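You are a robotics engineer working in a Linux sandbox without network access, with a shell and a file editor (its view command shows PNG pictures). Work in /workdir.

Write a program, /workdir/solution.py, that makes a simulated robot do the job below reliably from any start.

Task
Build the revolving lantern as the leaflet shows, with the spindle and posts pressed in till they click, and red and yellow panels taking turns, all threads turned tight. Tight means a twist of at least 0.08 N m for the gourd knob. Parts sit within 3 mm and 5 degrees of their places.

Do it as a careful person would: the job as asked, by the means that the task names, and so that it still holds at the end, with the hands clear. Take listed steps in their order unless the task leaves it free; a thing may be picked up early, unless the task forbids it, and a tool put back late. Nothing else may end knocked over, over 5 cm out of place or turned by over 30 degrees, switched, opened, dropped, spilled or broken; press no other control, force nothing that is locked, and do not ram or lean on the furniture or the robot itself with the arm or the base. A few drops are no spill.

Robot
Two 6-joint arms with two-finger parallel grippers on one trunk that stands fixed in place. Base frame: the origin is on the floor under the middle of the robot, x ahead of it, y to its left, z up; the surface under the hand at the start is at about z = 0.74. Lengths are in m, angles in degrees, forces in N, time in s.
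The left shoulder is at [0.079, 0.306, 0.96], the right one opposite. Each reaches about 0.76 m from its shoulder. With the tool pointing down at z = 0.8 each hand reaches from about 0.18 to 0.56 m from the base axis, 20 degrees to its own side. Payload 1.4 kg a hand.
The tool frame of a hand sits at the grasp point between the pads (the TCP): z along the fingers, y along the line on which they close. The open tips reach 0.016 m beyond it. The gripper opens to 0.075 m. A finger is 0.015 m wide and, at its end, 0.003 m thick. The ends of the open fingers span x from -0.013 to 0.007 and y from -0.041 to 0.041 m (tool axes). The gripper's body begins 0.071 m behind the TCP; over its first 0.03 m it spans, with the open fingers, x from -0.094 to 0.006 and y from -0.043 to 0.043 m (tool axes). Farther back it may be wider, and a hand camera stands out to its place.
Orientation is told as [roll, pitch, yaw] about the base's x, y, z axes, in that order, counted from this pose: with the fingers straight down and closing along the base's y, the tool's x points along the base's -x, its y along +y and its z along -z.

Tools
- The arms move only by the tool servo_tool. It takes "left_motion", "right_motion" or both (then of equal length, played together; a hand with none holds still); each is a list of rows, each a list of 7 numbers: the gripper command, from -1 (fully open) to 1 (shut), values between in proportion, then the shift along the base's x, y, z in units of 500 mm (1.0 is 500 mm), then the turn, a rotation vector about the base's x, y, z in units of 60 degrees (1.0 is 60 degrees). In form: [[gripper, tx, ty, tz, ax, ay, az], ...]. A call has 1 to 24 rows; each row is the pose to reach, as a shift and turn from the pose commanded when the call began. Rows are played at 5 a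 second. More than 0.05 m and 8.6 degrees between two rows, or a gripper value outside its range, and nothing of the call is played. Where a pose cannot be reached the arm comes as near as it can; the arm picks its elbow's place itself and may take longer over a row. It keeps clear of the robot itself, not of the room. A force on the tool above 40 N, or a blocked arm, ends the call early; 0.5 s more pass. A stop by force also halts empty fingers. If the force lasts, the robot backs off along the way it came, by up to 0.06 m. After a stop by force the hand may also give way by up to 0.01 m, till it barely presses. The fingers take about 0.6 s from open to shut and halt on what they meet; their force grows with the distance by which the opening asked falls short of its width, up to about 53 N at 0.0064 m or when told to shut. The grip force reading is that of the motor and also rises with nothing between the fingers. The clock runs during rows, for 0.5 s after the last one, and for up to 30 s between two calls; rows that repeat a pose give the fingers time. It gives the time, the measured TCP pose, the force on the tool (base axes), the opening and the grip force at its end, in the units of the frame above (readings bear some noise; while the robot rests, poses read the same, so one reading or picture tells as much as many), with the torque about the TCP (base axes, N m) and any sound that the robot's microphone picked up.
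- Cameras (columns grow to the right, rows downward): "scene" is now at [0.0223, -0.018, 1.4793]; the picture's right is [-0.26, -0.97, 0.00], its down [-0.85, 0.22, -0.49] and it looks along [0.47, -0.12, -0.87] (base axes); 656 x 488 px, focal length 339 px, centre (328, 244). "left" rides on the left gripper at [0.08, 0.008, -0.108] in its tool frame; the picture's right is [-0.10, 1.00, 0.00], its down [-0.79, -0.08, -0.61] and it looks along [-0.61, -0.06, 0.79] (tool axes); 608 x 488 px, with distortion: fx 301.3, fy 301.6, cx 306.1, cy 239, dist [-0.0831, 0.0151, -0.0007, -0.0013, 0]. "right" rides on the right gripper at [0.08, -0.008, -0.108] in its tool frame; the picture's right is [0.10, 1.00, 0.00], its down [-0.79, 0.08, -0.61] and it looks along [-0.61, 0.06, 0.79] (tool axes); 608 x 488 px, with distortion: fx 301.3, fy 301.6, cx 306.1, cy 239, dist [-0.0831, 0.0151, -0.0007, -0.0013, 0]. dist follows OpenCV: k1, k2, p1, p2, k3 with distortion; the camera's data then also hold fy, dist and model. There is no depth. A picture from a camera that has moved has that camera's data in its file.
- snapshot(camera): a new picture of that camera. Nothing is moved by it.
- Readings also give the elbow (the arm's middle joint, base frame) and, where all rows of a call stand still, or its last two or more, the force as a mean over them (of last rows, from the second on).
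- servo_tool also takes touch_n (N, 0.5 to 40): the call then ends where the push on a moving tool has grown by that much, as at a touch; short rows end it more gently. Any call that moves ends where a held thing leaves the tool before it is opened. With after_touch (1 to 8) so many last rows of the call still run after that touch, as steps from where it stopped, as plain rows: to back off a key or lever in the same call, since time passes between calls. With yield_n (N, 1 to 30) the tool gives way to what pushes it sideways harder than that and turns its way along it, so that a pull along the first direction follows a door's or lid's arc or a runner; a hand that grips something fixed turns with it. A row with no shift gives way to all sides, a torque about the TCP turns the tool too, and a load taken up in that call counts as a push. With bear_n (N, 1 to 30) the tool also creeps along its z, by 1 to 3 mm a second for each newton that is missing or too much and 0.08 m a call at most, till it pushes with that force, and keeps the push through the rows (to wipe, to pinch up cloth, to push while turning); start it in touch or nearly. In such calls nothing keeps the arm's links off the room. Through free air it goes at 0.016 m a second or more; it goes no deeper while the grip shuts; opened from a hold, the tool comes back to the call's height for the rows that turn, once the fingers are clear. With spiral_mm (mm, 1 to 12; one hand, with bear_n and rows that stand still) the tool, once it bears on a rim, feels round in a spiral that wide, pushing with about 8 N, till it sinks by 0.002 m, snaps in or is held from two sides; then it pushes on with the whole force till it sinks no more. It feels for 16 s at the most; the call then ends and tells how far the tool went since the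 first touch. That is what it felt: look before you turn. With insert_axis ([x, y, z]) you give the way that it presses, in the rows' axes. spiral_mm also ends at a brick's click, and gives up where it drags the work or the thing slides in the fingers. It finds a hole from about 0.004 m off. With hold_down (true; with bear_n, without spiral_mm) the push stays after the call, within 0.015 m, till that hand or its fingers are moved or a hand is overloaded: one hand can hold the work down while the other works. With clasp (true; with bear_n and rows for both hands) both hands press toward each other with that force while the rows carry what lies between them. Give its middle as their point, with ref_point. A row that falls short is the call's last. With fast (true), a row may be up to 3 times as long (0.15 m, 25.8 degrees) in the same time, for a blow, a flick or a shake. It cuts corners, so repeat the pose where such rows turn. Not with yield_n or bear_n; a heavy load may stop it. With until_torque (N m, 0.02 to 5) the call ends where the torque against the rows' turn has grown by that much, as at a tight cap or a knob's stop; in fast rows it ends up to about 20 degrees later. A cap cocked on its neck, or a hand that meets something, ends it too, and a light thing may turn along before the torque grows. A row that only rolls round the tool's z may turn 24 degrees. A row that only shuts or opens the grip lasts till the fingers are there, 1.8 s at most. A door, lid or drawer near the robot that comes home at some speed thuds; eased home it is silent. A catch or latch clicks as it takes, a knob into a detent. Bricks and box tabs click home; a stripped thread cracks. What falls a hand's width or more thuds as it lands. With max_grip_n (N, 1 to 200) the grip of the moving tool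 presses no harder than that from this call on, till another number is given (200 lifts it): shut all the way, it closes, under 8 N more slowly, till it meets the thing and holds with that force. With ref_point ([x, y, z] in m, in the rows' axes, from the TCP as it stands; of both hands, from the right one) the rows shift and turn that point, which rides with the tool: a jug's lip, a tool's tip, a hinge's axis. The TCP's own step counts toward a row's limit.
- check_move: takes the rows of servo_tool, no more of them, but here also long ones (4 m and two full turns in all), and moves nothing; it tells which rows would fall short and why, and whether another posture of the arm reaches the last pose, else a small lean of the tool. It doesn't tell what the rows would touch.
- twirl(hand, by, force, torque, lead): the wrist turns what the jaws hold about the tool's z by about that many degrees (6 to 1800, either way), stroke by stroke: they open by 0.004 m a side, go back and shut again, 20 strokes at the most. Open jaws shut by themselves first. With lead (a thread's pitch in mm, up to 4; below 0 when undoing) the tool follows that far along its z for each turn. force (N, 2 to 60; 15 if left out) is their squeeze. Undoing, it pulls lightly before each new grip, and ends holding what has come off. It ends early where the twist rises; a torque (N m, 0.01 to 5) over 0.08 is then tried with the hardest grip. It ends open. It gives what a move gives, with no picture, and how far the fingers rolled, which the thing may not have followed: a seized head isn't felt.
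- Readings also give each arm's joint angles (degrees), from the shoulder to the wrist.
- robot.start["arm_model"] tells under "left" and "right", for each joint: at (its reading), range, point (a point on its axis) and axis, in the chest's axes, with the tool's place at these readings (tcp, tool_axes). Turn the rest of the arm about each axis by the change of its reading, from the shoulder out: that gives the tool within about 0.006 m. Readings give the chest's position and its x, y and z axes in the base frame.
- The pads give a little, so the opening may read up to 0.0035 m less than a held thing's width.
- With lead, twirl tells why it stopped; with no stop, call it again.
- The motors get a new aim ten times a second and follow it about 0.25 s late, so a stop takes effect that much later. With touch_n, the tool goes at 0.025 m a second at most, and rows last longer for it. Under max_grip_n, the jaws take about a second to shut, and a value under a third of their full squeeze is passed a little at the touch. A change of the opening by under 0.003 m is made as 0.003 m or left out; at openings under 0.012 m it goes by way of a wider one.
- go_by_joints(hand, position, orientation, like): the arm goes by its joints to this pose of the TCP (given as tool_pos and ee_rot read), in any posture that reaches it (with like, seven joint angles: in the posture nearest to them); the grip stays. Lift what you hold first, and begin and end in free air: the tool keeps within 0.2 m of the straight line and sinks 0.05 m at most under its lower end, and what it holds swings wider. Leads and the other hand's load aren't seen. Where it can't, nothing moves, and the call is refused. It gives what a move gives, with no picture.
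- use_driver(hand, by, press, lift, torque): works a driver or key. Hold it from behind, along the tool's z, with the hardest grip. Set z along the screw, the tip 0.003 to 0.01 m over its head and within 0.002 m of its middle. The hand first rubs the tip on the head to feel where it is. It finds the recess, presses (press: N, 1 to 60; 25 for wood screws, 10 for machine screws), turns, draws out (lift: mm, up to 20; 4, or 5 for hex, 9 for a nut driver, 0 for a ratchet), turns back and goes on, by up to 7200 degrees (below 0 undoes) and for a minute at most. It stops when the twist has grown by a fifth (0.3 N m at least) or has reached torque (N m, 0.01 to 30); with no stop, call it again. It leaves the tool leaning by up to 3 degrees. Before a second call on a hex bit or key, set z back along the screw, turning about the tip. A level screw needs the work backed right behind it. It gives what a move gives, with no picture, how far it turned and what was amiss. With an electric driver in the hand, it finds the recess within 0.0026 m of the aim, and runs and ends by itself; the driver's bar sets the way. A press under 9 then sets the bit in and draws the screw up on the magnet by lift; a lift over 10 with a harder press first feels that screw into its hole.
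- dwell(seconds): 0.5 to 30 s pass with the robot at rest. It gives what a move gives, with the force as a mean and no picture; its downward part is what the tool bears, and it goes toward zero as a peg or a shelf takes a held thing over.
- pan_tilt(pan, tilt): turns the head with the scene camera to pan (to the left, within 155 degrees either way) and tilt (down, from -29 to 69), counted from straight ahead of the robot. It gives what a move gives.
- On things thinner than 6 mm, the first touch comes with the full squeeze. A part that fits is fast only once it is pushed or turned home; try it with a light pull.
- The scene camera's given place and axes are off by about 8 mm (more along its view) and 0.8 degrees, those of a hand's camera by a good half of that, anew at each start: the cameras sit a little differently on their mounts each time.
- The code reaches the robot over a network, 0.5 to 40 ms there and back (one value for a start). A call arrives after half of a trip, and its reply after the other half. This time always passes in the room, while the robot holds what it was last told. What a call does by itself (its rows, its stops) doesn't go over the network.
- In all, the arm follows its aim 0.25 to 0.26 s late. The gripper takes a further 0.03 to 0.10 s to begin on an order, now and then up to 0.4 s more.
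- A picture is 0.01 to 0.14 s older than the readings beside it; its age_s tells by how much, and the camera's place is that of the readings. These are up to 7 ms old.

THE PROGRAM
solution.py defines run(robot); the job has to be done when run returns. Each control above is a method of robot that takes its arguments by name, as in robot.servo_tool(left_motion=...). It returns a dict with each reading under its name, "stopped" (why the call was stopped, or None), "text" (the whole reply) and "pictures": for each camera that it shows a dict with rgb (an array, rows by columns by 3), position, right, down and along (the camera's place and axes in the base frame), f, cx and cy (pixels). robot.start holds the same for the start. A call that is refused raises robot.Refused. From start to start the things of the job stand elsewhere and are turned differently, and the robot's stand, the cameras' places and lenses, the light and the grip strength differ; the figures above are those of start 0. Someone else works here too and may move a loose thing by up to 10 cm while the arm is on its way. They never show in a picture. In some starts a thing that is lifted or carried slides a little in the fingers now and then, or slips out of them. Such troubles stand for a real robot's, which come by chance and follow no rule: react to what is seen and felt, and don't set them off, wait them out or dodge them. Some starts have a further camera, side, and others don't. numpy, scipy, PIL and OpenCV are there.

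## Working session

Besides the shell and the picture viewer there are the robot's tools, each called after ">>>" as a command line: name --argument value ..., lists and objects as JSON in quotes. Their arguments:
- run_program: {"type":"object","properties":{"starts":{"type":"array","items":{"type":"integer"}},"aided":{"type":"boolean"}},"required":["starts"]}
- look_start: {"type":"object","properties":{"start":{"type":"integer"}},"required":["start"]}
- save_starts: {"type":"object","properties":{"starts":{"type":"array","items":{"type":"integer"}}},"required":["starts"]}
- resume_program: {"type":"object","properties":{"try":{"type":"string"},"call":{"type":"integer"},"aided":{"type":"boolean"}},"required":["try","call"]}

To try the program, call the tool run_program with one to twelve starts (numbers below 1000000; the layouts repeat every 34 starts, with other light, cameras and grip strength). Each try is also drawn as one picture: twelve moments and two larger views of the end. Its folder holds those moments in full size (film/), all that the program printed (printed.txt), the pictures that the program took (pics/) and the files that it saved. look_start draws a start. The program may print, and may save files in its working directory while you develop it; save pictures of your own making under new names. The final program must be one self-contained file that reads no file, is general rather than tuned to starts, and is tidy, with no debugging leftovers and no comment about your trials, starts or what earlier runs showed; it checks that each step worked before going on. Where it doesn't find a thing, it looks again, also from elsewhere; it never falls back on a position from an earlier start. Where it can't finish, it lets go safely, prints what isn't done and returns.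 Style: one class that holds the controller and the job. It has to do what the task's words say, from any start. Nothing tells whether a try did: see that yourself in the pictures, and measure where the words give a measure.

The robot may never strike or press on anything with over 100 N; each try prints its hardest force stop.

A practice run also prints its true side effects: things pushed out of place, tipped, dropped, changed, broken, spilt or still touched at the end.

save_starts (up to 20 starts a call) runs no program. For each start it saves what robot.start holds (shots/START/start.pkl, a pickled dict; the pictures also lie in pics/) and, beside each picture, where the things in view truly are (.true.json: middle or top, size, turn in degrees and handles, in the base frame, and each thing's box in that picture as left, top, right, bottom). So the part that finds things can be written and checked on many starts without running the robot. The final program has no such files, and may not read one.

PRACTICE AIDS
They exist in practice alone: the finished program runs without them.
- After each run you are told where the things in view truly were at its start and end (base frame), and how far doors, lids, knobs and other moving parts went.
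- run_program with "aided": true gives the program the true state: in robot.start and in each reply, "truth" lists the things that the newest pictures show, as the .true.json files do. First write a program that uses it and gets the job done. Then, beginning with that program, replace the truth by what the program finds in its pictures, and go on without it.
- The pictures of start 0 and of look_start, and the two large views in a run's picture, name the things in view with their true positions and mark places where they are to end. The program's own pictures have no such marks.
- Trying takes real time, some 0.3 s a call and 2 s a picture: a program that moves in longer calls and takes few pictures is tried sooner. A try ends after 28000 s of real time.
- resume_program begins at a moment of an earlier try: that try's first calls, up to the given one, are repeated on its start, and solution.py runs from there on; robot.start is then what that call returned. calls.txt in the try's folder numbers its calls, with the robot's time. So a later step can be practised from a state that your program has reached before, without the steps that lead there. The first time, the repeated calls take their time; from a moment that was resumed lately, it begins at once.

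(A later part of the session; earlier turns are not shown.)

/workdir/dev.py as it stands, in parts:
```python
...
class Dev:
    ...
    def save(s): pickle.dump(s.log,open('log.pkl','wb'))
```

View /workdir/v/end035_0.png

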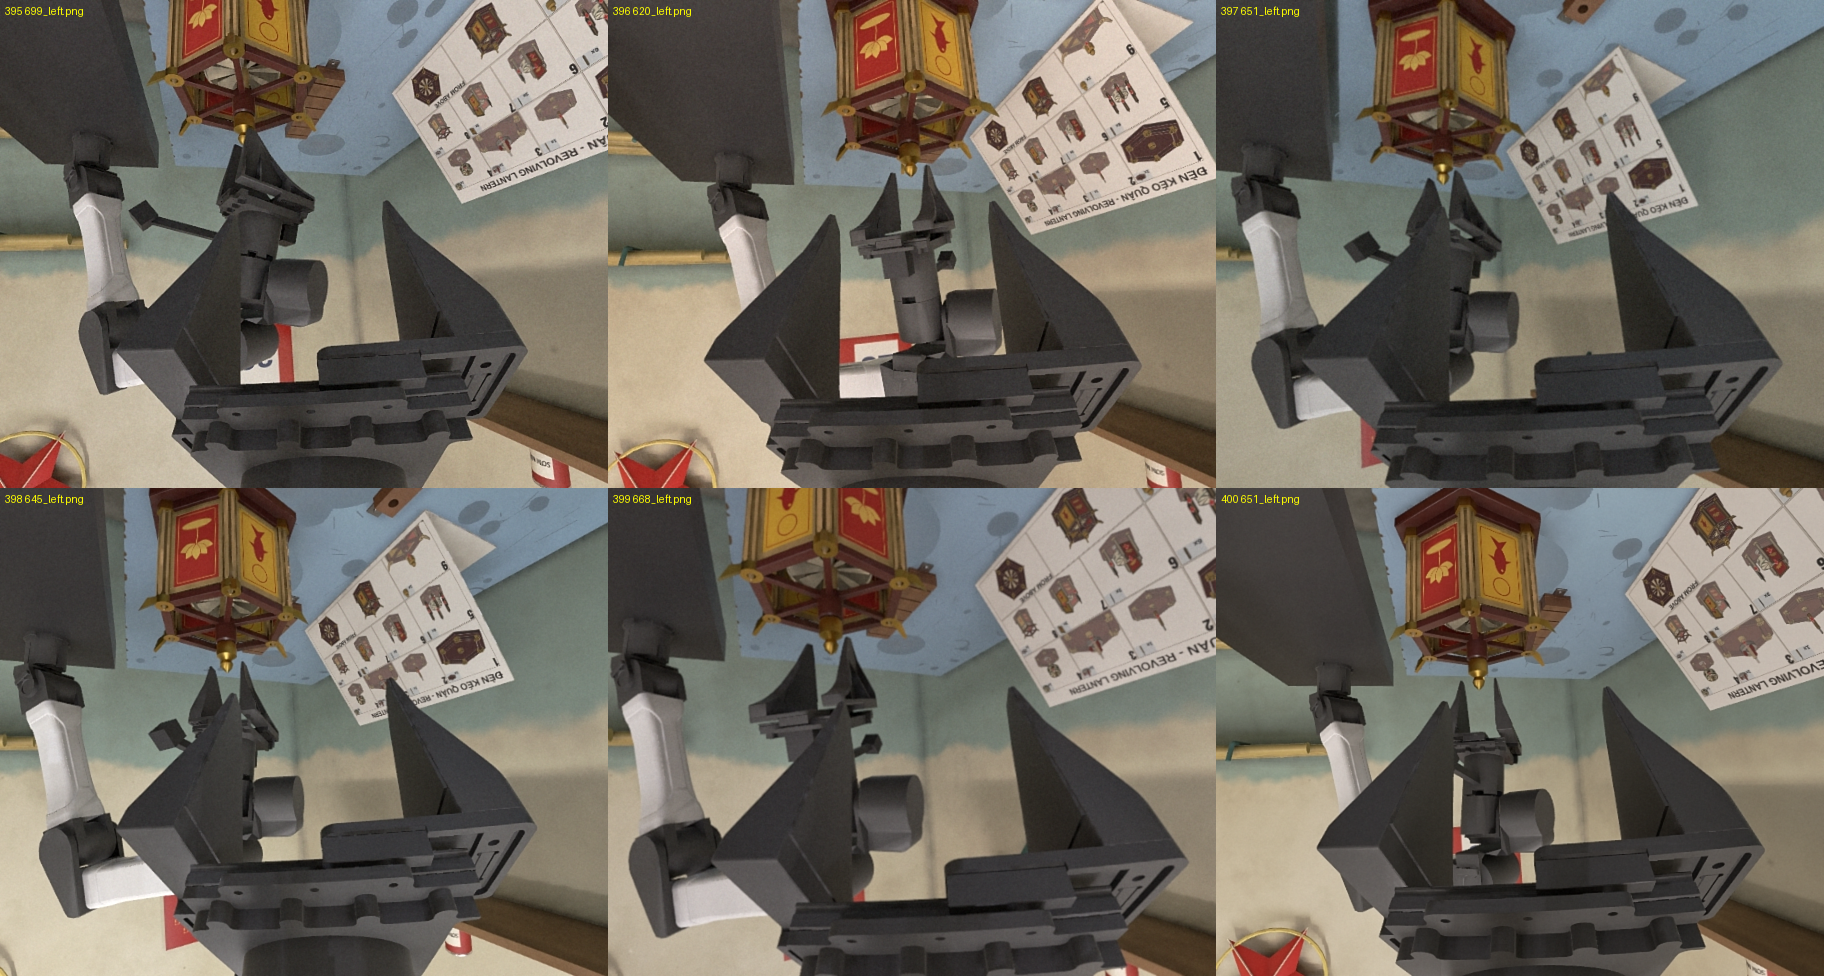

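View /workdir/v/end035_1.png

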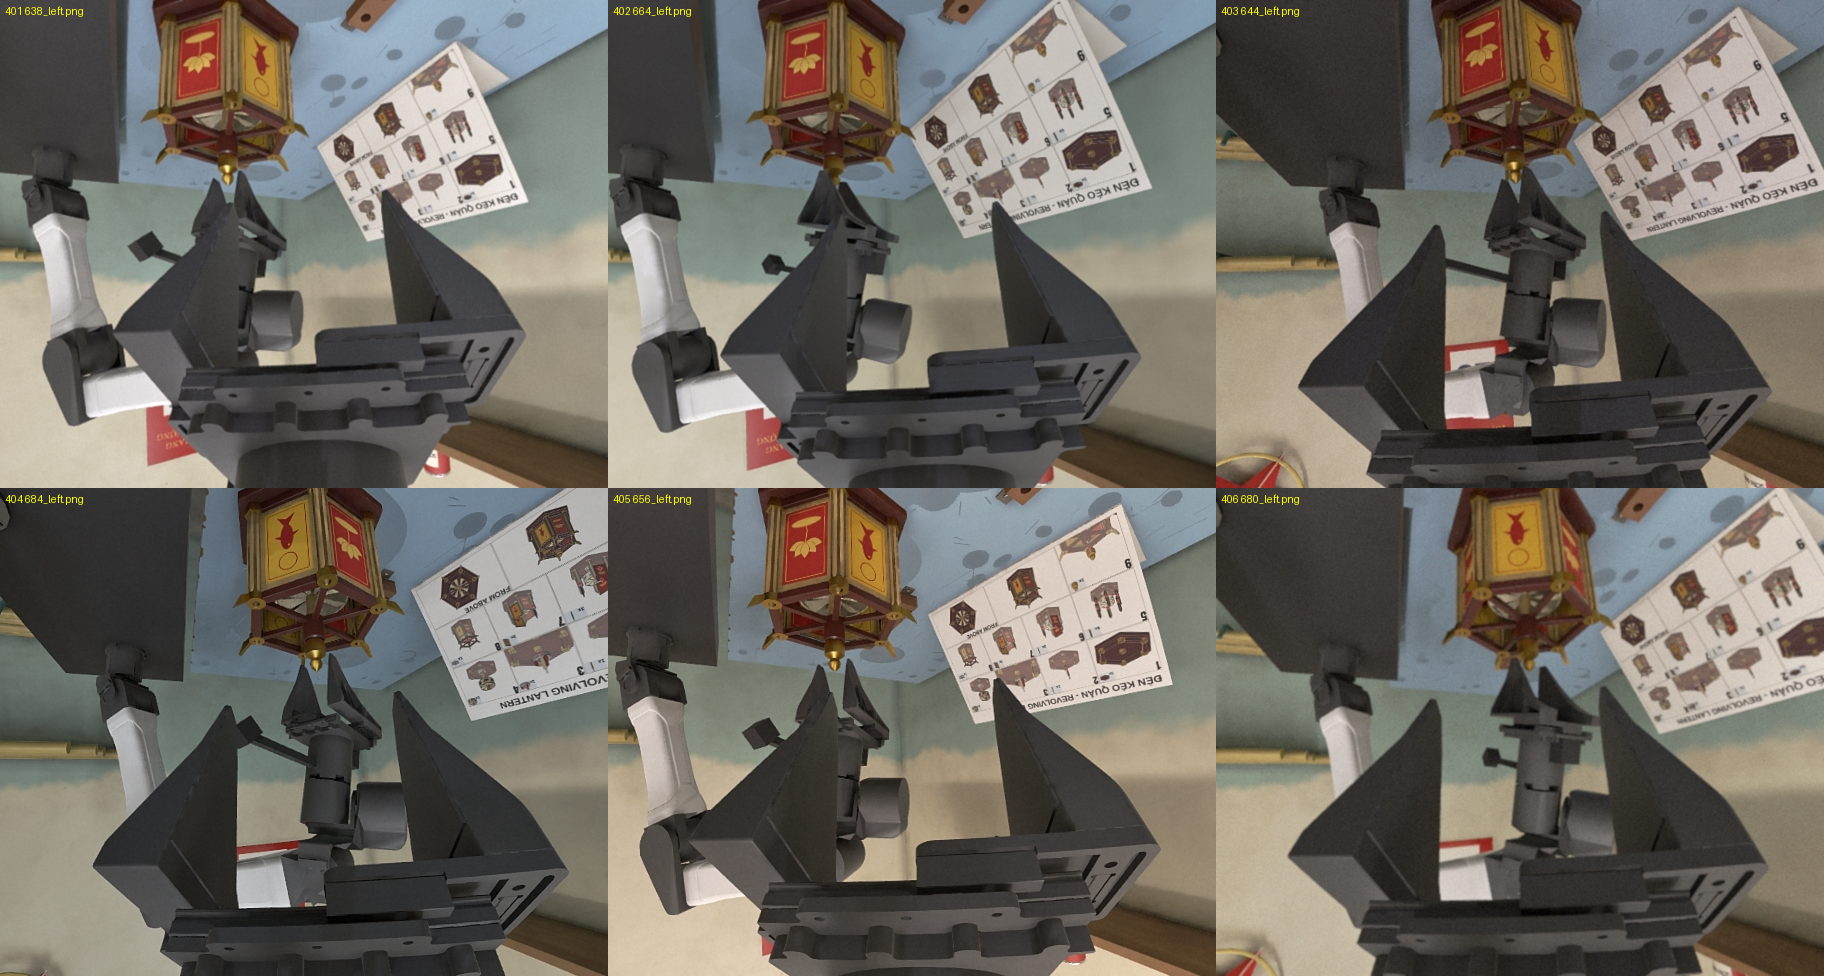

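```bash
cd /workdir && python3 - <<'E'
from PIL import Image, ImageDraw
import glob,os
at={395:(243,125),396:(300,160),397:(227,168),398:(227,168),399:(222,150),400:(263,187),401:(227,170),402:(226,165),403:(298,167),404:(313,168),405:(226,168),406:(310,165)}
sheet=Image.new('RGB',(400*4,400*3))
for i,s in enumerate(range(395,407)):
    f=sorted(glob.glob(f'runs/035_start{s}/pics/*_left.png'))[-1]
    x,y=at[s]
    im=Image.open(f).convert('RGB').crop((x-40,y-48,x+40,y+32)).resize((400,400),Image.BICUBIC).rotate(180)
    ImageDraw.Draw(im).text((5,5),f'{s}',fill=(255,255,0))
    sheet.paste(im,((i%4)*400,(i//4)*400))
sheet.save('v/end035_knob.png')
E
ls runs/035_start395/pics/*.png | xargs -n1 basename | awk -F_ '$1>=520' | tr '\n' ' '; grep -n "def \|^class " solution.py | sed -n 1,200p
```

```text
522_right.png 528_right.png 529_left.png 532_right.png 533_left.png 543_right.png 544_left.png 546_left.png 550_left.png 556_left.png 557_right.png 559_left.png 560_right.png 568_left.png 569_right.png 572_scene.png 574_right.png 576_right.png 578_right.png 580_right.png 582_right.png 584_right.png 587_right.png 600_right.png 602_right.png 604_right.png 607_right.png 618_right.png 620_right.png 623_right.png 631_right.png 632_left.png 634_right.png 635_left.png 645_right.png 646_left.png 660_right.png 661_left.png 675_right.png 676_left.png 698_right.png 699_left.png 25:def shift(x=0.0, y=0.0, z=0.0):
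33:def turn(x=0.0, y=0.0, z=0.0):
42:def inverse(pose):
46:def carry(pose, points):
52:def from_twist(twist):
56:def to_twist(pose):
60:def step_between(start, end):
66:def stepped(pose, step):
70:def blend(start, end, shares):
78:def heading(pose):
83:def lean(pose):
88:def wrap(angle, period=360):
92:def spread(place, angle):
97:def doubt_of(place, angle):
101:def grid(*values):
109:def tool_pose(point, yaw=0.0, pitch=0.0):
125:def polygon(radius, sides=20, start=0.0):
130:def rectangle(x0, x1, y0, y1):
134:def solid(colour, lower, z0, z1, upper=None, place=None, traced=True):
152:def lathe(colour, profile, sides=20, place=None, traced=True):
158:def frame(pose, parent=None, solids=(), doubt=None):
164:def lineage(item):
168:def rides_on(item, other):
172:def placed(item):
176:def hang(item, parent):
183:def camera_pose(picture):
190:def make_view(picture, eye, bodies=()):
218:def project(view, points):
223:def pixels_of(view, points):
227:def rays_of(view, pixels):
231:def on_level(view, pixels, height):
238:def sample(image, pixels):
247:def cast(view, pixels, bodies):
278:def outline(view, body, spacing):
307:def trace(view, bodies, spacing=4.0):
322:def evidence(view, normals, expected, pixels):
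333:def match(view, edges, reach):
351:def edge_rows(view, edges, free):
370:def adjust(found, free, priors, scale):
389:def patches(edges, size=8, most=48):
401:def rough_fit(view, bodies, free):
421:    def merit(guesses):
443:def fit(sights, free, priors=None, search=False, reaches=(5, 4, 2.5, 2)):
467:def covered(view, bodies):
480:def in_sight(view, points):
485:def likeness(tones, expected):
490:def swatches(view, bodies, count=90):
506:def colour_scores(view, bodies, offsets, hidden):
518:def locate(view, bodies, region, rests, step=0.004):
543:def redness(view, panel):
553:def retoned(view, tones):
557:def red_as_yellow(view):
563:def fingers_only(view):
577:def base_solids():
587:def spindle_solids():
592:def ring_solids():
599:def rotor_solids():
603:def post_solids():
612:def panel_solids():
617:def crown_solids():
627:def knob_solids():
632:def leaflet_solids():
636:def hull(half_x, half_y, z0, z1, radius=0.0, place=np.eye(4)):
668:def on_table(thing, place=2.5, angle=1.5):
675:def make_thing(kind, pose=np.eye(4), parent=None, doubt=None):
686:def make_kit():
702:def is_known(thing):
736:def links(hand, joints):
749:def solve(hand, poses):
766:def joint_margin(joints):
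770:def outreach(joints):
776:def pushing(hand, joints, force):
783:def error_rows(hand, joints):
804:def read_pose(reply, hand):
810:def finger_solids(opening):
821:def hand_balls(opening):
833:def make_arm(hand, start):
846:def misreading(arm, joints):
852:def true_pose(arm, joints):
856:def reading_for(arm, poses):
864:def joints_for(arm, poses):
868:def in_reach(arm, pose):
876:def set_reading(arm, read):
883:def play_of(arm):
889:def learn_faults(arm, covariance):
900:def hulls_of(things):
912:def arm_balls(arm, joints, opening, load=None):
925:def arm_hulls(arm, joints):
936:def gaps_to(hulls, centres, radii, far=0.04):
951:def trunk_room(hand, joints, opening):
958:def clearance(arm, joints, hulls, opening, load=None):
965:def joint_distance(start, end):
970:def find_route(arm, goal, hulls, opening):
975:    def spare_room(joints):
980:    def is_free(start, end):
1015:def as_rows(arm, commands):
1023:def in_steps(poses, pace=1.0):
1044:def upright(yaws):
1048:def lying(middle, height):
1070:def grasps(height, yaws, pitches, width, opening, approach, lift=30, back=0, at=(0, 0), rest=np.eye(4),
1118:def fitting(height, hover, clear, entry, yaws=ALL_ROUND, radius=0.0, clicks=False):
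1137:def strain(joints):
1143:def crowding(room):
1148:def push_costs(hand, joints):
1157:def screened(hulls, eyes, targets):
1162:def out_of_view(eyes, targets):
1168:def parked(hand):
1172:def raised(pose, height):
1176:def apart(pose, other):
1180:def is_parked(arm):
1184:def tally(things):
1189:def agrees(things):
1197:def offset_from(seat, thing):
1201:def holding_at(arm, seat, height=0.0):
1206:def lose(thing, seats):
1214:def turning_poses(arm, knob):
1224:class LanternBuilder:
1227:    def __init__(self, robot):
1239:    def note(self, reply):
1250:    def can_play(self, arm, commands):
1253:    def servo(self, arm, commands, **options):
1265:    def check_load(self, arm):
1272:    def move(self, arm, *poses, pace=1.0, rest=0, touching=False, **options):
1287:    def rise(self, arm, height, pace):
1290:    def arrive(self, arm, done, share):
1301:    def free_route(self, arm, pose, opening):
1309:    def try_travel(self, arm, pose, opening=0.0):
1323:    def travel(self, arm, pose, opening=0.0):
1331:    def settle(self, arm, pose, point=(0, 0, 0), tolerance=0.0005, tries=4):
1339:    def set_jaws(self, arm, opening, **options):
1343:    def park(self, arm):
1347:    def other(self, arm):
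1350:    def empty_hands(self, y):
1355:    def things(self):
1359:    def family(self, root):
1363:    def hulls(self, but=None):
1368:    def hand_view(self, arm):
1372:    def scene_view(self):
1379:    def look(self, arm, *loose, watched=False):
1392:    def explain(self, arms, views, loose):
1416:    def find_load(self, arm, views):
1433:    def confirm(self, arm, thing, watched=False):
1450:    def go_to_see(self, arm, targets, hulls, distances, worker=None):
1481:    def inspect(self, targets, *loose, arm=None):
1489:    def watch(self, arm, poses, target):
1499:    def find(self, view, thing, near=None):
1525:    def sort_panels(self, view):
1532:    def calibrate(self, arm):
1547:    def survey(self):
1569:    def seek(self, thing):
1586:    def scan(self, thing, overview):
1608:    def reach_costs(self, arm, poses, holds, ways, height, hulls, pressed=False):
1625:    def lift_for(self, thing, pose, ways):
1630:    def plans(self, thing, starts, goals, hover, ways, goal_costs=0.0):
1650:    def plan(self, thing, goals, hover, ways, goal_costs=0.0):
1653:    def free_spots(self, thing, rests):
1668:    def prepare(self, thing, goals, hover, goal_costs=0.0):
1689:    def take(self, thing, plan):
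1714:    def withdraw(self, arm, opening, height):
1718:    def let_go(self, arm, seat, rise=0.0):
1726:    def set_down(self, arm, pose, rest=None):
1739:    def relocate(self, thing, plan, pose, rest=None):
1744:    def put_back(self, arm):
1755:    def free_hands(self):
1760:    def hand_over(self, thing, poses, angles):
1779:    def fetch(self, thing, parent, poses, hover):
1794:    def enter(self, arm, seat, way, poses=()):
1818:    def height(self, arm, seat):
1821:    def lower(self, arm, seat):
1831:    def press(self, arm, seat):
1853:    def is_fast(self, arm, seat):
1864:    def place_base(self):
1880:    def mount(self, name, angle=0):
1886:        def sits():
1909:    def study_panels(self):
1916:    def deal_panels(self):
1928:    def stand_knob(self):
1946:    def clear_site(self):
1952:    def start_knob(self):
1964:    def screw_knob(self):
2002:    def tighten(self, arm, drag):
2017:    def back_off(self):
2027:    def attempt(self, step, *arguments, tries=6):
2039:    def clear_hands(self):
2047:    def lay_down(self, arm):
2051:    def steps(self):
2065:    def build(self):
2076:def run(robot):
```

View /workdir/v/end035_knob.png

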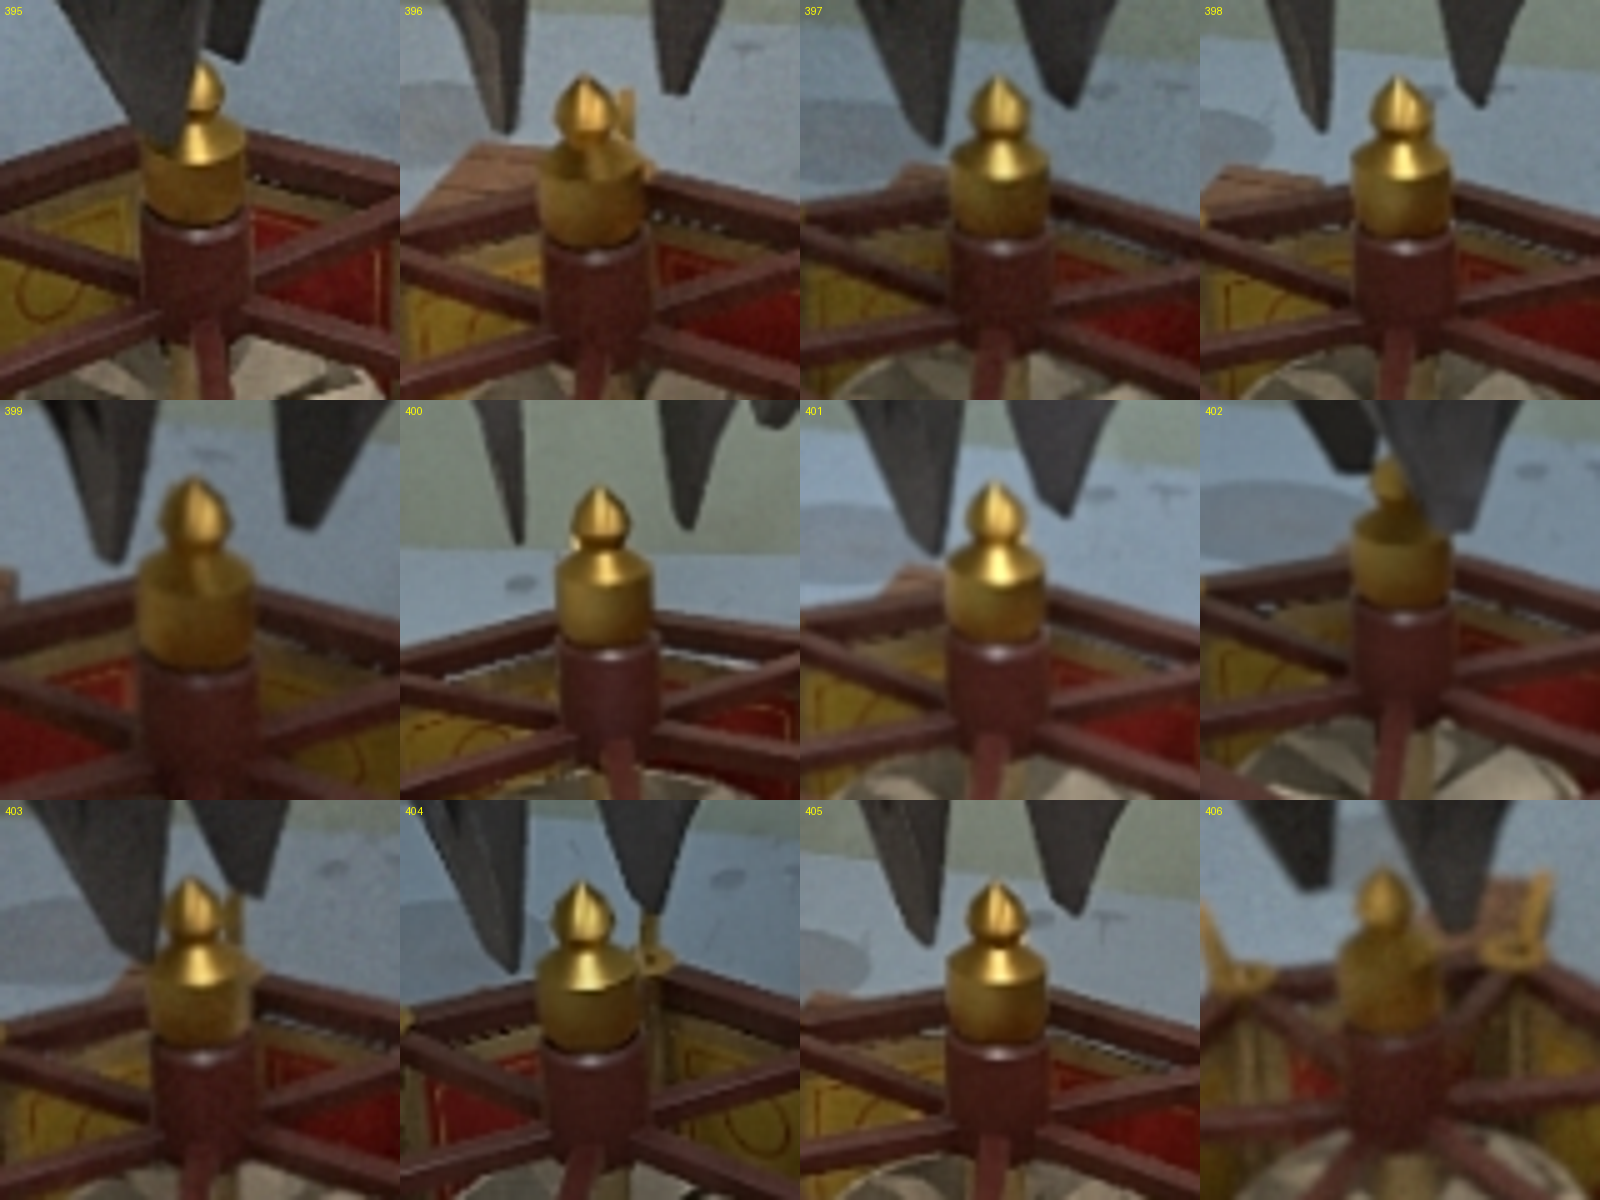

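```bash
cd /workdir && python3 - <<'E'
from PIL import Image, ImageDraw
names='572_scene 574_right 576_right 578_right 580_right 582_right 584_right 587_right 600_right 602_right 604_right 607_right 618_right 620_right 623_right 631_right'.split()
sheet=Image.new('RGB',(456*4,366*4))
for i,n in enumerate(names):
    im=Image.open(f'runs/035_start395/pics/{n}.png').convert('RGB').resize((456,366))
    ImageDraw.Draw(im).text((5,5),n,fill=(255,255,0))
    sheet.paste(im,((i%4)*456,(i//4)*366))
sheet.save('v/m.png')
E
sed -n 1,24p solution.py; sed -n 1660,2077p solution.py
```

```text
"""Builds the revolving lantern: spindle, candle ring, rotor, posts, panels, crown and knob.

The arms' readings are only roughly true, so every grasp and every fit is steered by the
cameras: solid models of the parts and of the fingers are fitted to the edges in the pictures.
"""
from itertools import accumulate, permutations
from types import SimpleNamespace as Record

import cv2
import numpy as np
from scipy.linalg import block_diag
from scipy.ndimage import maximum_filter
from scipy.sparse.csgraph import dijkstra
from scipy.spatial.transform import Rotation

TABLE = 0.74
MM = 1e-3
DEG = np.pi / 180
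UP = np.array([0.0, 0.0, 1.0])
SIDE = {"left": 1, "right": -1}


# ---------------------------------------------------------------- poses

                  - 0.3 * abs(np.hypot(x - 0.06, y - 0.3 * side) - 0.3))
        spots = []
        for _ in range(3):
            k = merits.argmax()
            spots.append(shift(x[k], y[k], TABLE) @ rests)
            merits[np.hypot(x - x[k], y - y[k]) < 0.05] = -np.inf
        return np.concatenate(spots)

    def prepare(self, thing, goals, hover, goal_costs=0.0):
        """Plans a thing's way to one of the goals; one that lies badly is first fetched nearer."""
        ways = (GRASPS if lean(placed(thing)) < 45 else RIGHTING).get(thing.kind)
        if ways is None:
            raise RuntimeError(f"the fingers can't take the {thing.name} as it lies")
        plan = self.plan(thing, goals, hover, ways, goal_costs)
        if plan.cost > 9 and thing.parent is None and thing.kind in FETCHING:
            x, y, _ = carry(thing.pose, thing.skin.mean(0))
            spots = self.free_spots(thing, upright(ALL_ROUND[::2]) @ shift(-x, -y, -TABLE) @ thing.pose)
            onward = np.array([each.cost for each in self.plans(thing, spots, goals, hover, ways, goal_costs)])
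            detour = min((self.plan(thing, spots, 0.03, others, onward) for others in FETCHING[thing.kind]),
                         key=lambda each: each.cost)
            if np.isfinite(detour.cost) and onward[detour.goal] < plan.cost - 2:
                self.relocate(thing, detour, spots[detour.goal])
                plan = self.plan(thing, goals, hover, ways, goal_costs)
        if not np.isfinite(plan.cost):
            raise RuntimeError(f"no hand can bring the {thing.name} to its place")
        return plan

    # ------------------------------------------------------------ taking and placing

    def take(self, thing, plan):
        """Takes hold of a thing and lifts it clear of what it stood in."""
        arm, ways = plan.arm, plan.ways
        self.travel(arm, raised(placed(thing) @ plan.grasp, ways.approach), ways.opening)
        self.confirm(arm, thing)
        thing.failed_grasps.append(plan.grasp)
        goal = placed(thing) @ plan.grasp
        self.settle(arm, raised(goal, ways.approach - 0.006), tolerance=0.0015, tries=2)
        self.move(arm, raised(goal, 0.003), pace=0.5)
        self.confirm(arm, thing)
        self.settle(arm, placed(thing) @ plan.grasp, tolerance=0.001, tries=3)
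        self.set_jaws(arm, 0.0)
        if not 0.3 * ways.width < arm.width < ways.width + 0.004:
            self.withdraw(arm, ways.opening, ways.approach)
            raise RuntimeError(f"the fingers have missed the {thing.name}")
        thing.failed_grasps.pop()
        lift = self.lift_for(thing, placed(thing), ways)
        plan.seats = [frame(thing.pose, thing.parent)]
        arm.grip.pose, arm.load, arm.plan = np.eye(4), thing, plan
        arm.grip.doubt = ROUND_IN_GRIP if thing.kind == "knob" else IN_GRIP
        hang(thing, arm.grip)
        offset = to_twist(thing.pose @ plan.grasp) * (1, 0, 1, 0, 1, 0)
        thing.pose = from_twist(offset) @ inverse(plan.grasp)
        self.move(arm, raised(arm.tool.pose, lift), pace=0.4, rest=1)

    def withdraw(self, arm, opening, height):
        self.set_jaws(arm, opening)
        self.rise(arm, height, 0.7)

    def let_go(self, arm, seat, rise=0.0):
        """Leaves the load in a seat, and looks whether it stays there."""
        thing, ways = arm.load, arm.plan.ways
        thing.parent, thing.pose, thing.known, arm.load = seat.parent, seat.pose, True, None
        thing.doubt = on_table(thing) if seat.parent is None else IN_SEAT
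        self.withdraw(arm, ways.opening, max(ways.approach, rise))
        self.confirm(arm, thing, watched=seat.parent is not None)

    def set_down(self, arm, pose, rest=None):
        """Lowers the load at a pose till the table bears it; from there it may tip into a resting pose."""
        spot = frame(pose)
        self.travel(arm, holding_at(arm, spot, arm.plan.ways.lift))
        self.move(arm, holding_at(arm, spot, 0.002), pace=0.3, rest=1, touching=True)
        for depth in np.arange(0.002, 0.03, 0.004):
            before = self.height(arm, spot)
            self.move(arm, holding_at(arm, spot, -depth), touching=True)
            if self.height(arm, spot) > before - 0.0015:
                break
        self.move(arm, holding_at(arm, spot, self.height(arm, spot)), touching=True)
        self.let_go(arm, frame(shift(*offset_from(spot, arm.load)[:2]) @ (pose if rest is None else rest)))

    def relocate(self, thing, plan, pose, rest=None):
        self.park(self.other(plan.arm))
        self.take(thing, plan)
        self.set_down(plan.arm, pose, rest)

    def put_back(self, arm):
        """Returns the load to where it was taken from."""
        seat = arm.plan.seats[0]
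        if seat.parent is None:
            self.set_down(arm, seat.pose)
        else:
            way = FITTINGS[arm.load.kind] if seat.parent is self.base else RACK_FITTING
            self.enter(arm, seat, way)
            self.lower(arm, seat)
            self.let_go(arm, seat)

    def free_hands(self):
        for arm in self.arms.values():
            if arm.load is not None:
                self.put_back(arm)

    def hand_over(self, thing, poses, angles):
        """Leaves a part in a free place of the lantern, if the other hand does better from there."""
        way, ways, base = FITTINGS[thing.kind], GRASPS[thing.kind], self.base
        goals = base.pose @ poses
        direct = self.plan(thing, goals, way.hover, ways).cost
        stops = np.concatenate([turn(z=angle) @ way.seats for angle in angles])
        for part in self.family(base)[1:]:
            stops = stops[apart(stops, part.pose) > 0.015]
        if direct > 12:
            onward = [each.cost for each in self.plans(thing, base.pose @ stops, goals, way.hover, ways)]
            plan = self.plan(thing, base.pose @ stops, way.hover, ways, np.array(onward))
            if plan.cost < direct - 3:
                seat = frame(stops[plan.goal], base)
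                self.take(thing, plan)
                self.enter(plan.arm, seat, way)
                if not way.clicks:
                    self.lower(plan.arm, seat)
                self.let_go(plan.arm, seat)

    def fetch(self, thing, parent, poses, hover):
        """Takes a part, unless it is in hand; returns the arm and the seat that it reaches best."""
        goals = placed(parent) @ poses
        for arm in self.arms.values():
            if arm.load is thing:
                hold, ways = inverse(arm.grip.pose @ thing.pose)[None], arm.plan.ways
                costs = self.reach_costs(arm, goals, hold, ways, hover, self.hulls(thing), ways.presses)
                if np.isfinite(costs.min()):
                    return arm, frame(poses[costs.argmin()], parent)
            if arm.load is not None:
                self.put_back(arm)
        plan = self.prepare(thing, goals, hover)
        self.take(thing, plan)
        return plan.arm, frame(poses[plan.goal], parent)

    def enter(self, arm, seat, way, poses=()):
        """Brings the load over its seat, with the other hand watching, and finds the way in."""
        thing = arm.load
        arm.plan.seats[1:] = [seat]
        poses = [*poses, holding_at(arm, seat, way.clear), holding_at(arm, seat)]
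        mouth = raised(placed(seat), way.entry)[:3, 3]
        self.watch(arm, poses, mouth)
        self.travel(arm, holding_at(arm, seat, way.hover))
        if is_parked(self.other(arm)):
            self.watch(arm, poses, mouth)
        self.confirm(arm, lineage(seat)[-1], watched=True)
        if way.clear > way.entry + 0.002:
            self.settle(arm, holding_at(arm, seat, way.clear + 0.008), tolerance=0.0015, tries=2)
        for aside in ((0, 0), (0, 0), (1.2, 0), (-0.6, 1), (-0.6, -1)):
            aim = frame(shift(*np.multiply(aside, MM)) @ seat.pose, seat.parent)
            self.move(arm, holding_at(arm, aim, way.entry + 0.008), pace=0.5)
            self.look(arm, seat.parent, watched=True)
            self.settle(arm, holding_at(arm, aim, way.entry + 0.004), (arm.grip.pose @ thing.pose)[:3, 3])
            for depth in (0.009, 0.013):
                self.move(arm, holding_at(arm, aim, max(way.entry - depth, -0.003)), pace=0.08, touching=True)
                if self.height(arm, seat) < max(way.entry - 0.0045, 0.0018):
                    return
        raise RuntimeError(f"the {thing.name} does not go in")

    def height(self, arm, seat):
        return offset_from(seat, arm.load)[2]

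    def lower(self, arm, seat):
        """Lowers the load, which has entered, till it rests in its seat."""
        self.move(arm, holding_at(arm, seat, -0.004), pace=0.35, rest=1, touching=True)
        if abs(self.height(arm, seat)) > 0.0022:
            self.look(arm, watched=True)
            self.move(arm, holding_at(arm, seat, -0.008), pace=0.2, rest=1, touching=True)
            if self.height(arm, seat) > 0.003:
                raise RuntimeError(f"the {arm.load.name} does not go home")
            self.move(arm, holding_at(arm, seat, -0.001), touching=True)

    def press(self, arm, seat):
        """Pushes the load, which has entered, harder and harder till it clicks in.

        Each push eases off within its call, so that a click can't fall between two calls.
        """
        name = arm.load.name
        self.move(arm, holding_at(arm, seat, -0.004), pace=0.35, rest=1, touching=True)
        aim = reading_for(arm, holding_at(arm, seat))
        for force in range(14, 44, 4):
            if self.height(arm, seat) < -0.014:
                raise RuntimeError(f"the {name} has missed its socket")
            aim[2, 3] = arm.read[2, 3]
            joints = np.array([pushing(arm.name, solve(arm.name, aim), push) for push in (force, force - 8)])
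            hard, eased = (stepped(pose, arm.sag) for pose in links(arm.name, joints)[-1])
            rows = in_steps(np.array([arm.command, hard]), 0.4) + [hard] * 2 + in_steps(np.array([hard, eased]))
            if name in self.pressed_in or not (self.can_play(arm, rows) and self.servo(arm, rows)):
                break
        self.move(arm, holding_at(arm, seat, self.height(arm, seat).clip(0)), pace=0.6, touching=True)
        if name not in self.pressed_in and not self.is_fast(arm, seat):
            raise RuntimeError(f"the {name} does not click in")
        self.pressed_in.add(name)

    def is_fast(self, arm, seat):
        """Tries with a light pull whether the load is locked in its seat."""
        before = self.height(arm, seat)
        self.move(arm, holding_at(arm, seat, before + 0.016), pace=0.3, rest=1, touching=True)
        fast = self.height(arm, seat) < before + 0.0055
        if fast:
            self.move(arm, holding_at(arm, seat, before), pace=0.5, touching=True)
        return fast

    # ------------------------------------------------------------ the leaflet's steps

    def place_base(self):
        """Sets the base down where the hands reach all of its sides well."""
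        base = self.base
        if base.parent is not None:
            self.free_hands()
        x, y = np.c_[base.pose[:2, 3], grid(np.arange(0.3, 0.46, 0.01), np.arange(-0.2, 0.11, 0.01))]
        skews = wrap(np.arctan2(y + 0.3, x - 0.06) / DEG - heading(base.pose), 60)
        sites = shift(x, y, TABLE) @ turn(z=heading(base.pose) + skews)
        costs = ((apart(sites, shift(*LANTERN_SITE)) / 0.022) ** 2
                 + crowding(gaps_to(self.hulls(base), sites[:, :3, 3] + 0.02 * UP, 0.118)))
        if costs[0] + (skews[0] / 3) ** 2 > costs.min() + 1.5:
            self.free_hands()
            best = np.argsort(costs)[:6]
            plan = self.prepare(base, sites[best], 0.01, costs[best])
            self.relocate(base, plan, sites[best[plan.goal]])

    def mount(self, name, angle=0):
        """Puts a part on the lantern, at an angle round its axis."""
        thing, self.fitting = self.kit[name], name
        way = FITTINGS[thing.kind]
        poses, middle = turn(z=angle) @ way.seats, shift(z=thing.skin[:, 2].mean())

        def sits():
            if thing.parent is not self.base:
                return False
            if way.clicks:
                return name in self.pressed_in
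            return apart(poses[0] @ middle, thing.pose @ middle) < 0.003

        self.seek(self.base)
        self.seek(thing)
        if name == "spindle" and thing.parent is not self.base:
            self.place_base()
        if thing.kind in ("post", "panel") and thing.parent is self.kit[thing.kind + " rack"]:
            self.hand_over(thing, poses, angle + CORNERS)
        if not sits():
            arm, seat = self.fetch(thing, self.base, poses, way.hover)
            self.enter(arm, seat, way)
            (self.press if way.clicks else self.lower)(arm, seat)
            self.let_go(arm, seat, way.clear + 0.01 if name == "ring" else 0)
            if not sits():
                lose(thing, [seat])
                raise RuntimeError(f"the {name} does not seem to sit right")
        thing.pose = poses[abs(wrap(heading(poses) - heading(thing.pose))).argmin()]

    def study_panels(self):
        """Takes a closer look at the colours of the panels, and at how each leans in the rack."""
        panels = [self.kit[name] for name in self.redness]
        view = self.inspect(np.array([carry(placed(panel), 0.1 * UP) for panel in panels]), *panels)
        if view is not None:
            self.sort_panels(view)

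    def deal_panels(self):
        """The panels, each with the side of the lantern that suits it best: red ones first, hard ones early."""
        names, way = sorted(self.redness, key=self.redness.get, reverse=True), FITTINGS["panel"]
        costs = np.array([[self.plan(self.kit[name], self.base.pose @ turn(z=angle) @ way.seats,
                                     way.hover, GRASPS["panel"]).cost for angle in CORNERS + 30]
                          for name in names]).clip(max=100)
        deals = [red + yellow for first in (0, 1) for red in permutations(range(first, 6, 2))
                 for yellow in permutations(range(1 - first, 6, 2))]
        best = min(deals, key=lambda sides: (costs[range(6), sides] ** 2).sum())
        order = sorted(range(6), key=lambda k: (k // 3, -costs[k, best[k]]))
        return [(names[k], CORNERS[best[k]] + 30) for k in order]

    def stand_knob(self):
        """Sets the knob up on the table, so that it can be taken from above."""
        knob = self.kit["knob"]
        self.free_hands()
        self.seek(knob)
        if knob.parent is not None:
            return
        view = self.inspect(knob.pose[None, :3, 3])
        if view is not None and not self.find(view, knob, knob.pose):
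            raise RuntimeError("the knob is not where it was")
        if lean(knob.pose) > 45:
            tilt, yaw = grid((-10, 10), ALL_ROUND)
            goals = self.free_spots(knob, shift(z=0.002) @ upright(yaw) @ turn(y=tilt))
            plan = self.prepare(knob, goals, 0.03)
            self.relocate(knob, plan, goals[plan.goal], shift(*goals[plan.goal][:2, 3], TABLE))
            if lean(knob.pose) > 45:
                raise RuntimeError("the knob has fallen over")

    def clear_site(self):
        """Takes the knob away from where the lantern will stand in the way of the hands."""
        knob = self.kit["knob"]
        if is_known(knob) and np.linalg.norm(placed(knob)[:3, 3] - LANTERN_SITE) < 0.25:
            self.stand_knob()

    def start_knob(self):
        """Sets the knob on the crown's stud; it is left in the fingers, ready to be turned."""
        knob, crown, way = self.kit["knob"], self.kit["crown"], FITTINGS["knob"]
        if not any(arm.load is knob for arm in self.arms.values()):
            self.stand_knob()
        if knob.parent is not crown:
            arm, seat = self.fetch(knob, crown, way.seats, way.hover)
            poses = turning_poses(arm, seat)
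            seat.pose = seat.pose @ turn(z=heading(poses[0]) - heading(holding_at(arm, seat)))
            self.enter(arm, seat, way, poses[::-25])
            knob.parent, knob.pose, arm.load = crown, seat.pose, None

    def screw_knob(self):
        """Turns the knob on, stroke by stroke with a light grip, till it is tight on the crown."""
        knob, crown = self.kit["knob"], self.kit["crown"]
        self.seek(self.base)
        if knob.parent is not crown:
            self.start_knob()
        arm = min(self.arms.values(), key=lambda arm: apart(arm.tool.pose, placed(knob)))
        drags = []
        for count in range(1, 25):
            poses = turning_poses(arm, knob)
            if apart(poses[0], arm.tool.pose) > 0.01:
                self.travel(arm, raised(poses[0], 0.034), 0.046)
                self.confirm(arm, self.base, watched=True)
                self.move(arm, poses[0], pace=0.4)
                continue
            self.set_jaws(arm, 0.0, max_grip_n=10)
            free = self.move(arm, *raised(poses[::-8][::-1], -0.002), pace=2.2, touching=True,
                             fast=True, until_torque=0.12)
            if free:
                drags.append(self.reply[arm.name + "_moment"][2])
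            tight = not free and self.tighten(arm, np.median(drags + [0.05]))
            self.set_jaws(arm, 0.046)
            reached = np.linalg.norm(poses - arm.tool.pose, axis=(1, 2)).argmin()
            knob.pose = raised(knob.pose, -KNOB_THREAD * reached / 180)
            if tight:
                self.rise(arm, 0.03, 0.6)
            else:
                self.move(arm, *poses[:reached + 1:12][::-1], pace=3.15, rest=1, fast=True)
            if tight or count % 3 == 1:
                knob.doubt = doubt_of([0.3, 0.3, 2.0], 0.1)
                self.confirm(arm, knob, watched=True)
                knob.pose = shift(z=knob.pose[2, 3])
            if tight:
                if knob.pose[2, 3] > KNOB_HOME + 0.0025:
                    raise RuntimeError("the knob binds above its seat")
                return
        raise RuntimeError("the knob does not come tight")

    def tighten(self, arm, drag):
        """Twists the knob on with a firm grip; returns whether it takes the twist beyond the drag."""
        self.set_jaws(arm, 0.0, max_grip_n=40)
        start, twists = raised(arm.command, -0.004), [0.0]
        for angle in range(1, 20):
            if not self.servo(arm, [stepped(start, (0 * UP, -angle * UP))]):
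                break
            twists.append(self.reply[arm.name + "_moment"][2] - drag)
            if np.mean(twists[-2:]) > KNOB_TWIST:
                arm.command = raised(arm.command, 0.004)
                return True
        return False

    # ------------------------------------------------------------ the whole job

    def back_off(self):
        """Lifts the hands, with what they hold, straight out of whatever they are near."""
        for arm in self.arms.values():
            if arm.load is None and arm.opening == 0:
                self.set_jaws(arm, max(arm.width + 0.018, 0.02))
            for _ in range(5):
                if clearance(arm, arm.joints, self.hulls(arm.tool), arm.width, arm.load) > 0.012:
                    break
                self.rise(arm, 0.035, 0.5)

    def attempt(self, step, *arguments, tries=6):
        """Does a step, starting it afresh when something goes wrong; returns whether it is done."""
        for count in range(tries):
            try:
                if count:
                    self.back_off()
                step(*arguments)
                return True
            except (RuntimeError, ValueError, self.robot.Refused) as trouble:
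                print(f"Trouble: {trouble}.")
        return False

    def clear_hands(self):
        """Puts back what is still held and takes the hands away from the work."""
        for arm in self.arms.values():
            if arm.load is not None and not self.attempt(self.put_back, arm, tries=2) and arm.load is not None:
                self.attempt(self.lay_down, arm, tries=2)
        for arm in self.arms.values():
            self.attempt(self.park, arm, tries=3)

    def lay_down(self, arm):
        """Leaves the load on a free spot of the table."""
        self.set_down(arm, self.free_spots(arm.load, upright([heading(placed(arm.load))]))[0])

    def steps(self):
        """The job in the leaflet's order: what each step is to achieve, and how it is done."""
        yield "the parts are found", self.survey
        self.attempt(self.clear_site, tries=2)
        for name in ("spindle", "ring", "rotor"):
            yield f"the {name} is fitted", self.mount, name
        for k, angle in enumerate(sorted(CORNERS, key=lambda angle: (self.base.pose @ turn(z=angle))[1, 0])):
            yield f"post {k + 1} is pressed in", self.mount, f"post {k + 1}", angle
        self.attempt(self.study_panels, tries=2)
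        for name, angle in self.deal_panels():
            yield f"all {self.kit[name].solids[1].colour} panels are fitted", self.mount, name, angle
        yield "the crown is fitted", self.mount, "crown"
        yield "the knob is screwed tight", self.screw_knob

    def build(self):
        for aim, *step in self.steps():
            if not self.attempt(*step):
                self.attempt(self.back_off, tries=2)
                self.clear_hands()
                print(f"Not done: the job has stopped before {aim}; the later steps are left, too.")
                return
        self.clear_hands()
        print("The lantern is built.")


def run(robot):
    LanternBuilder(robot).build()
```

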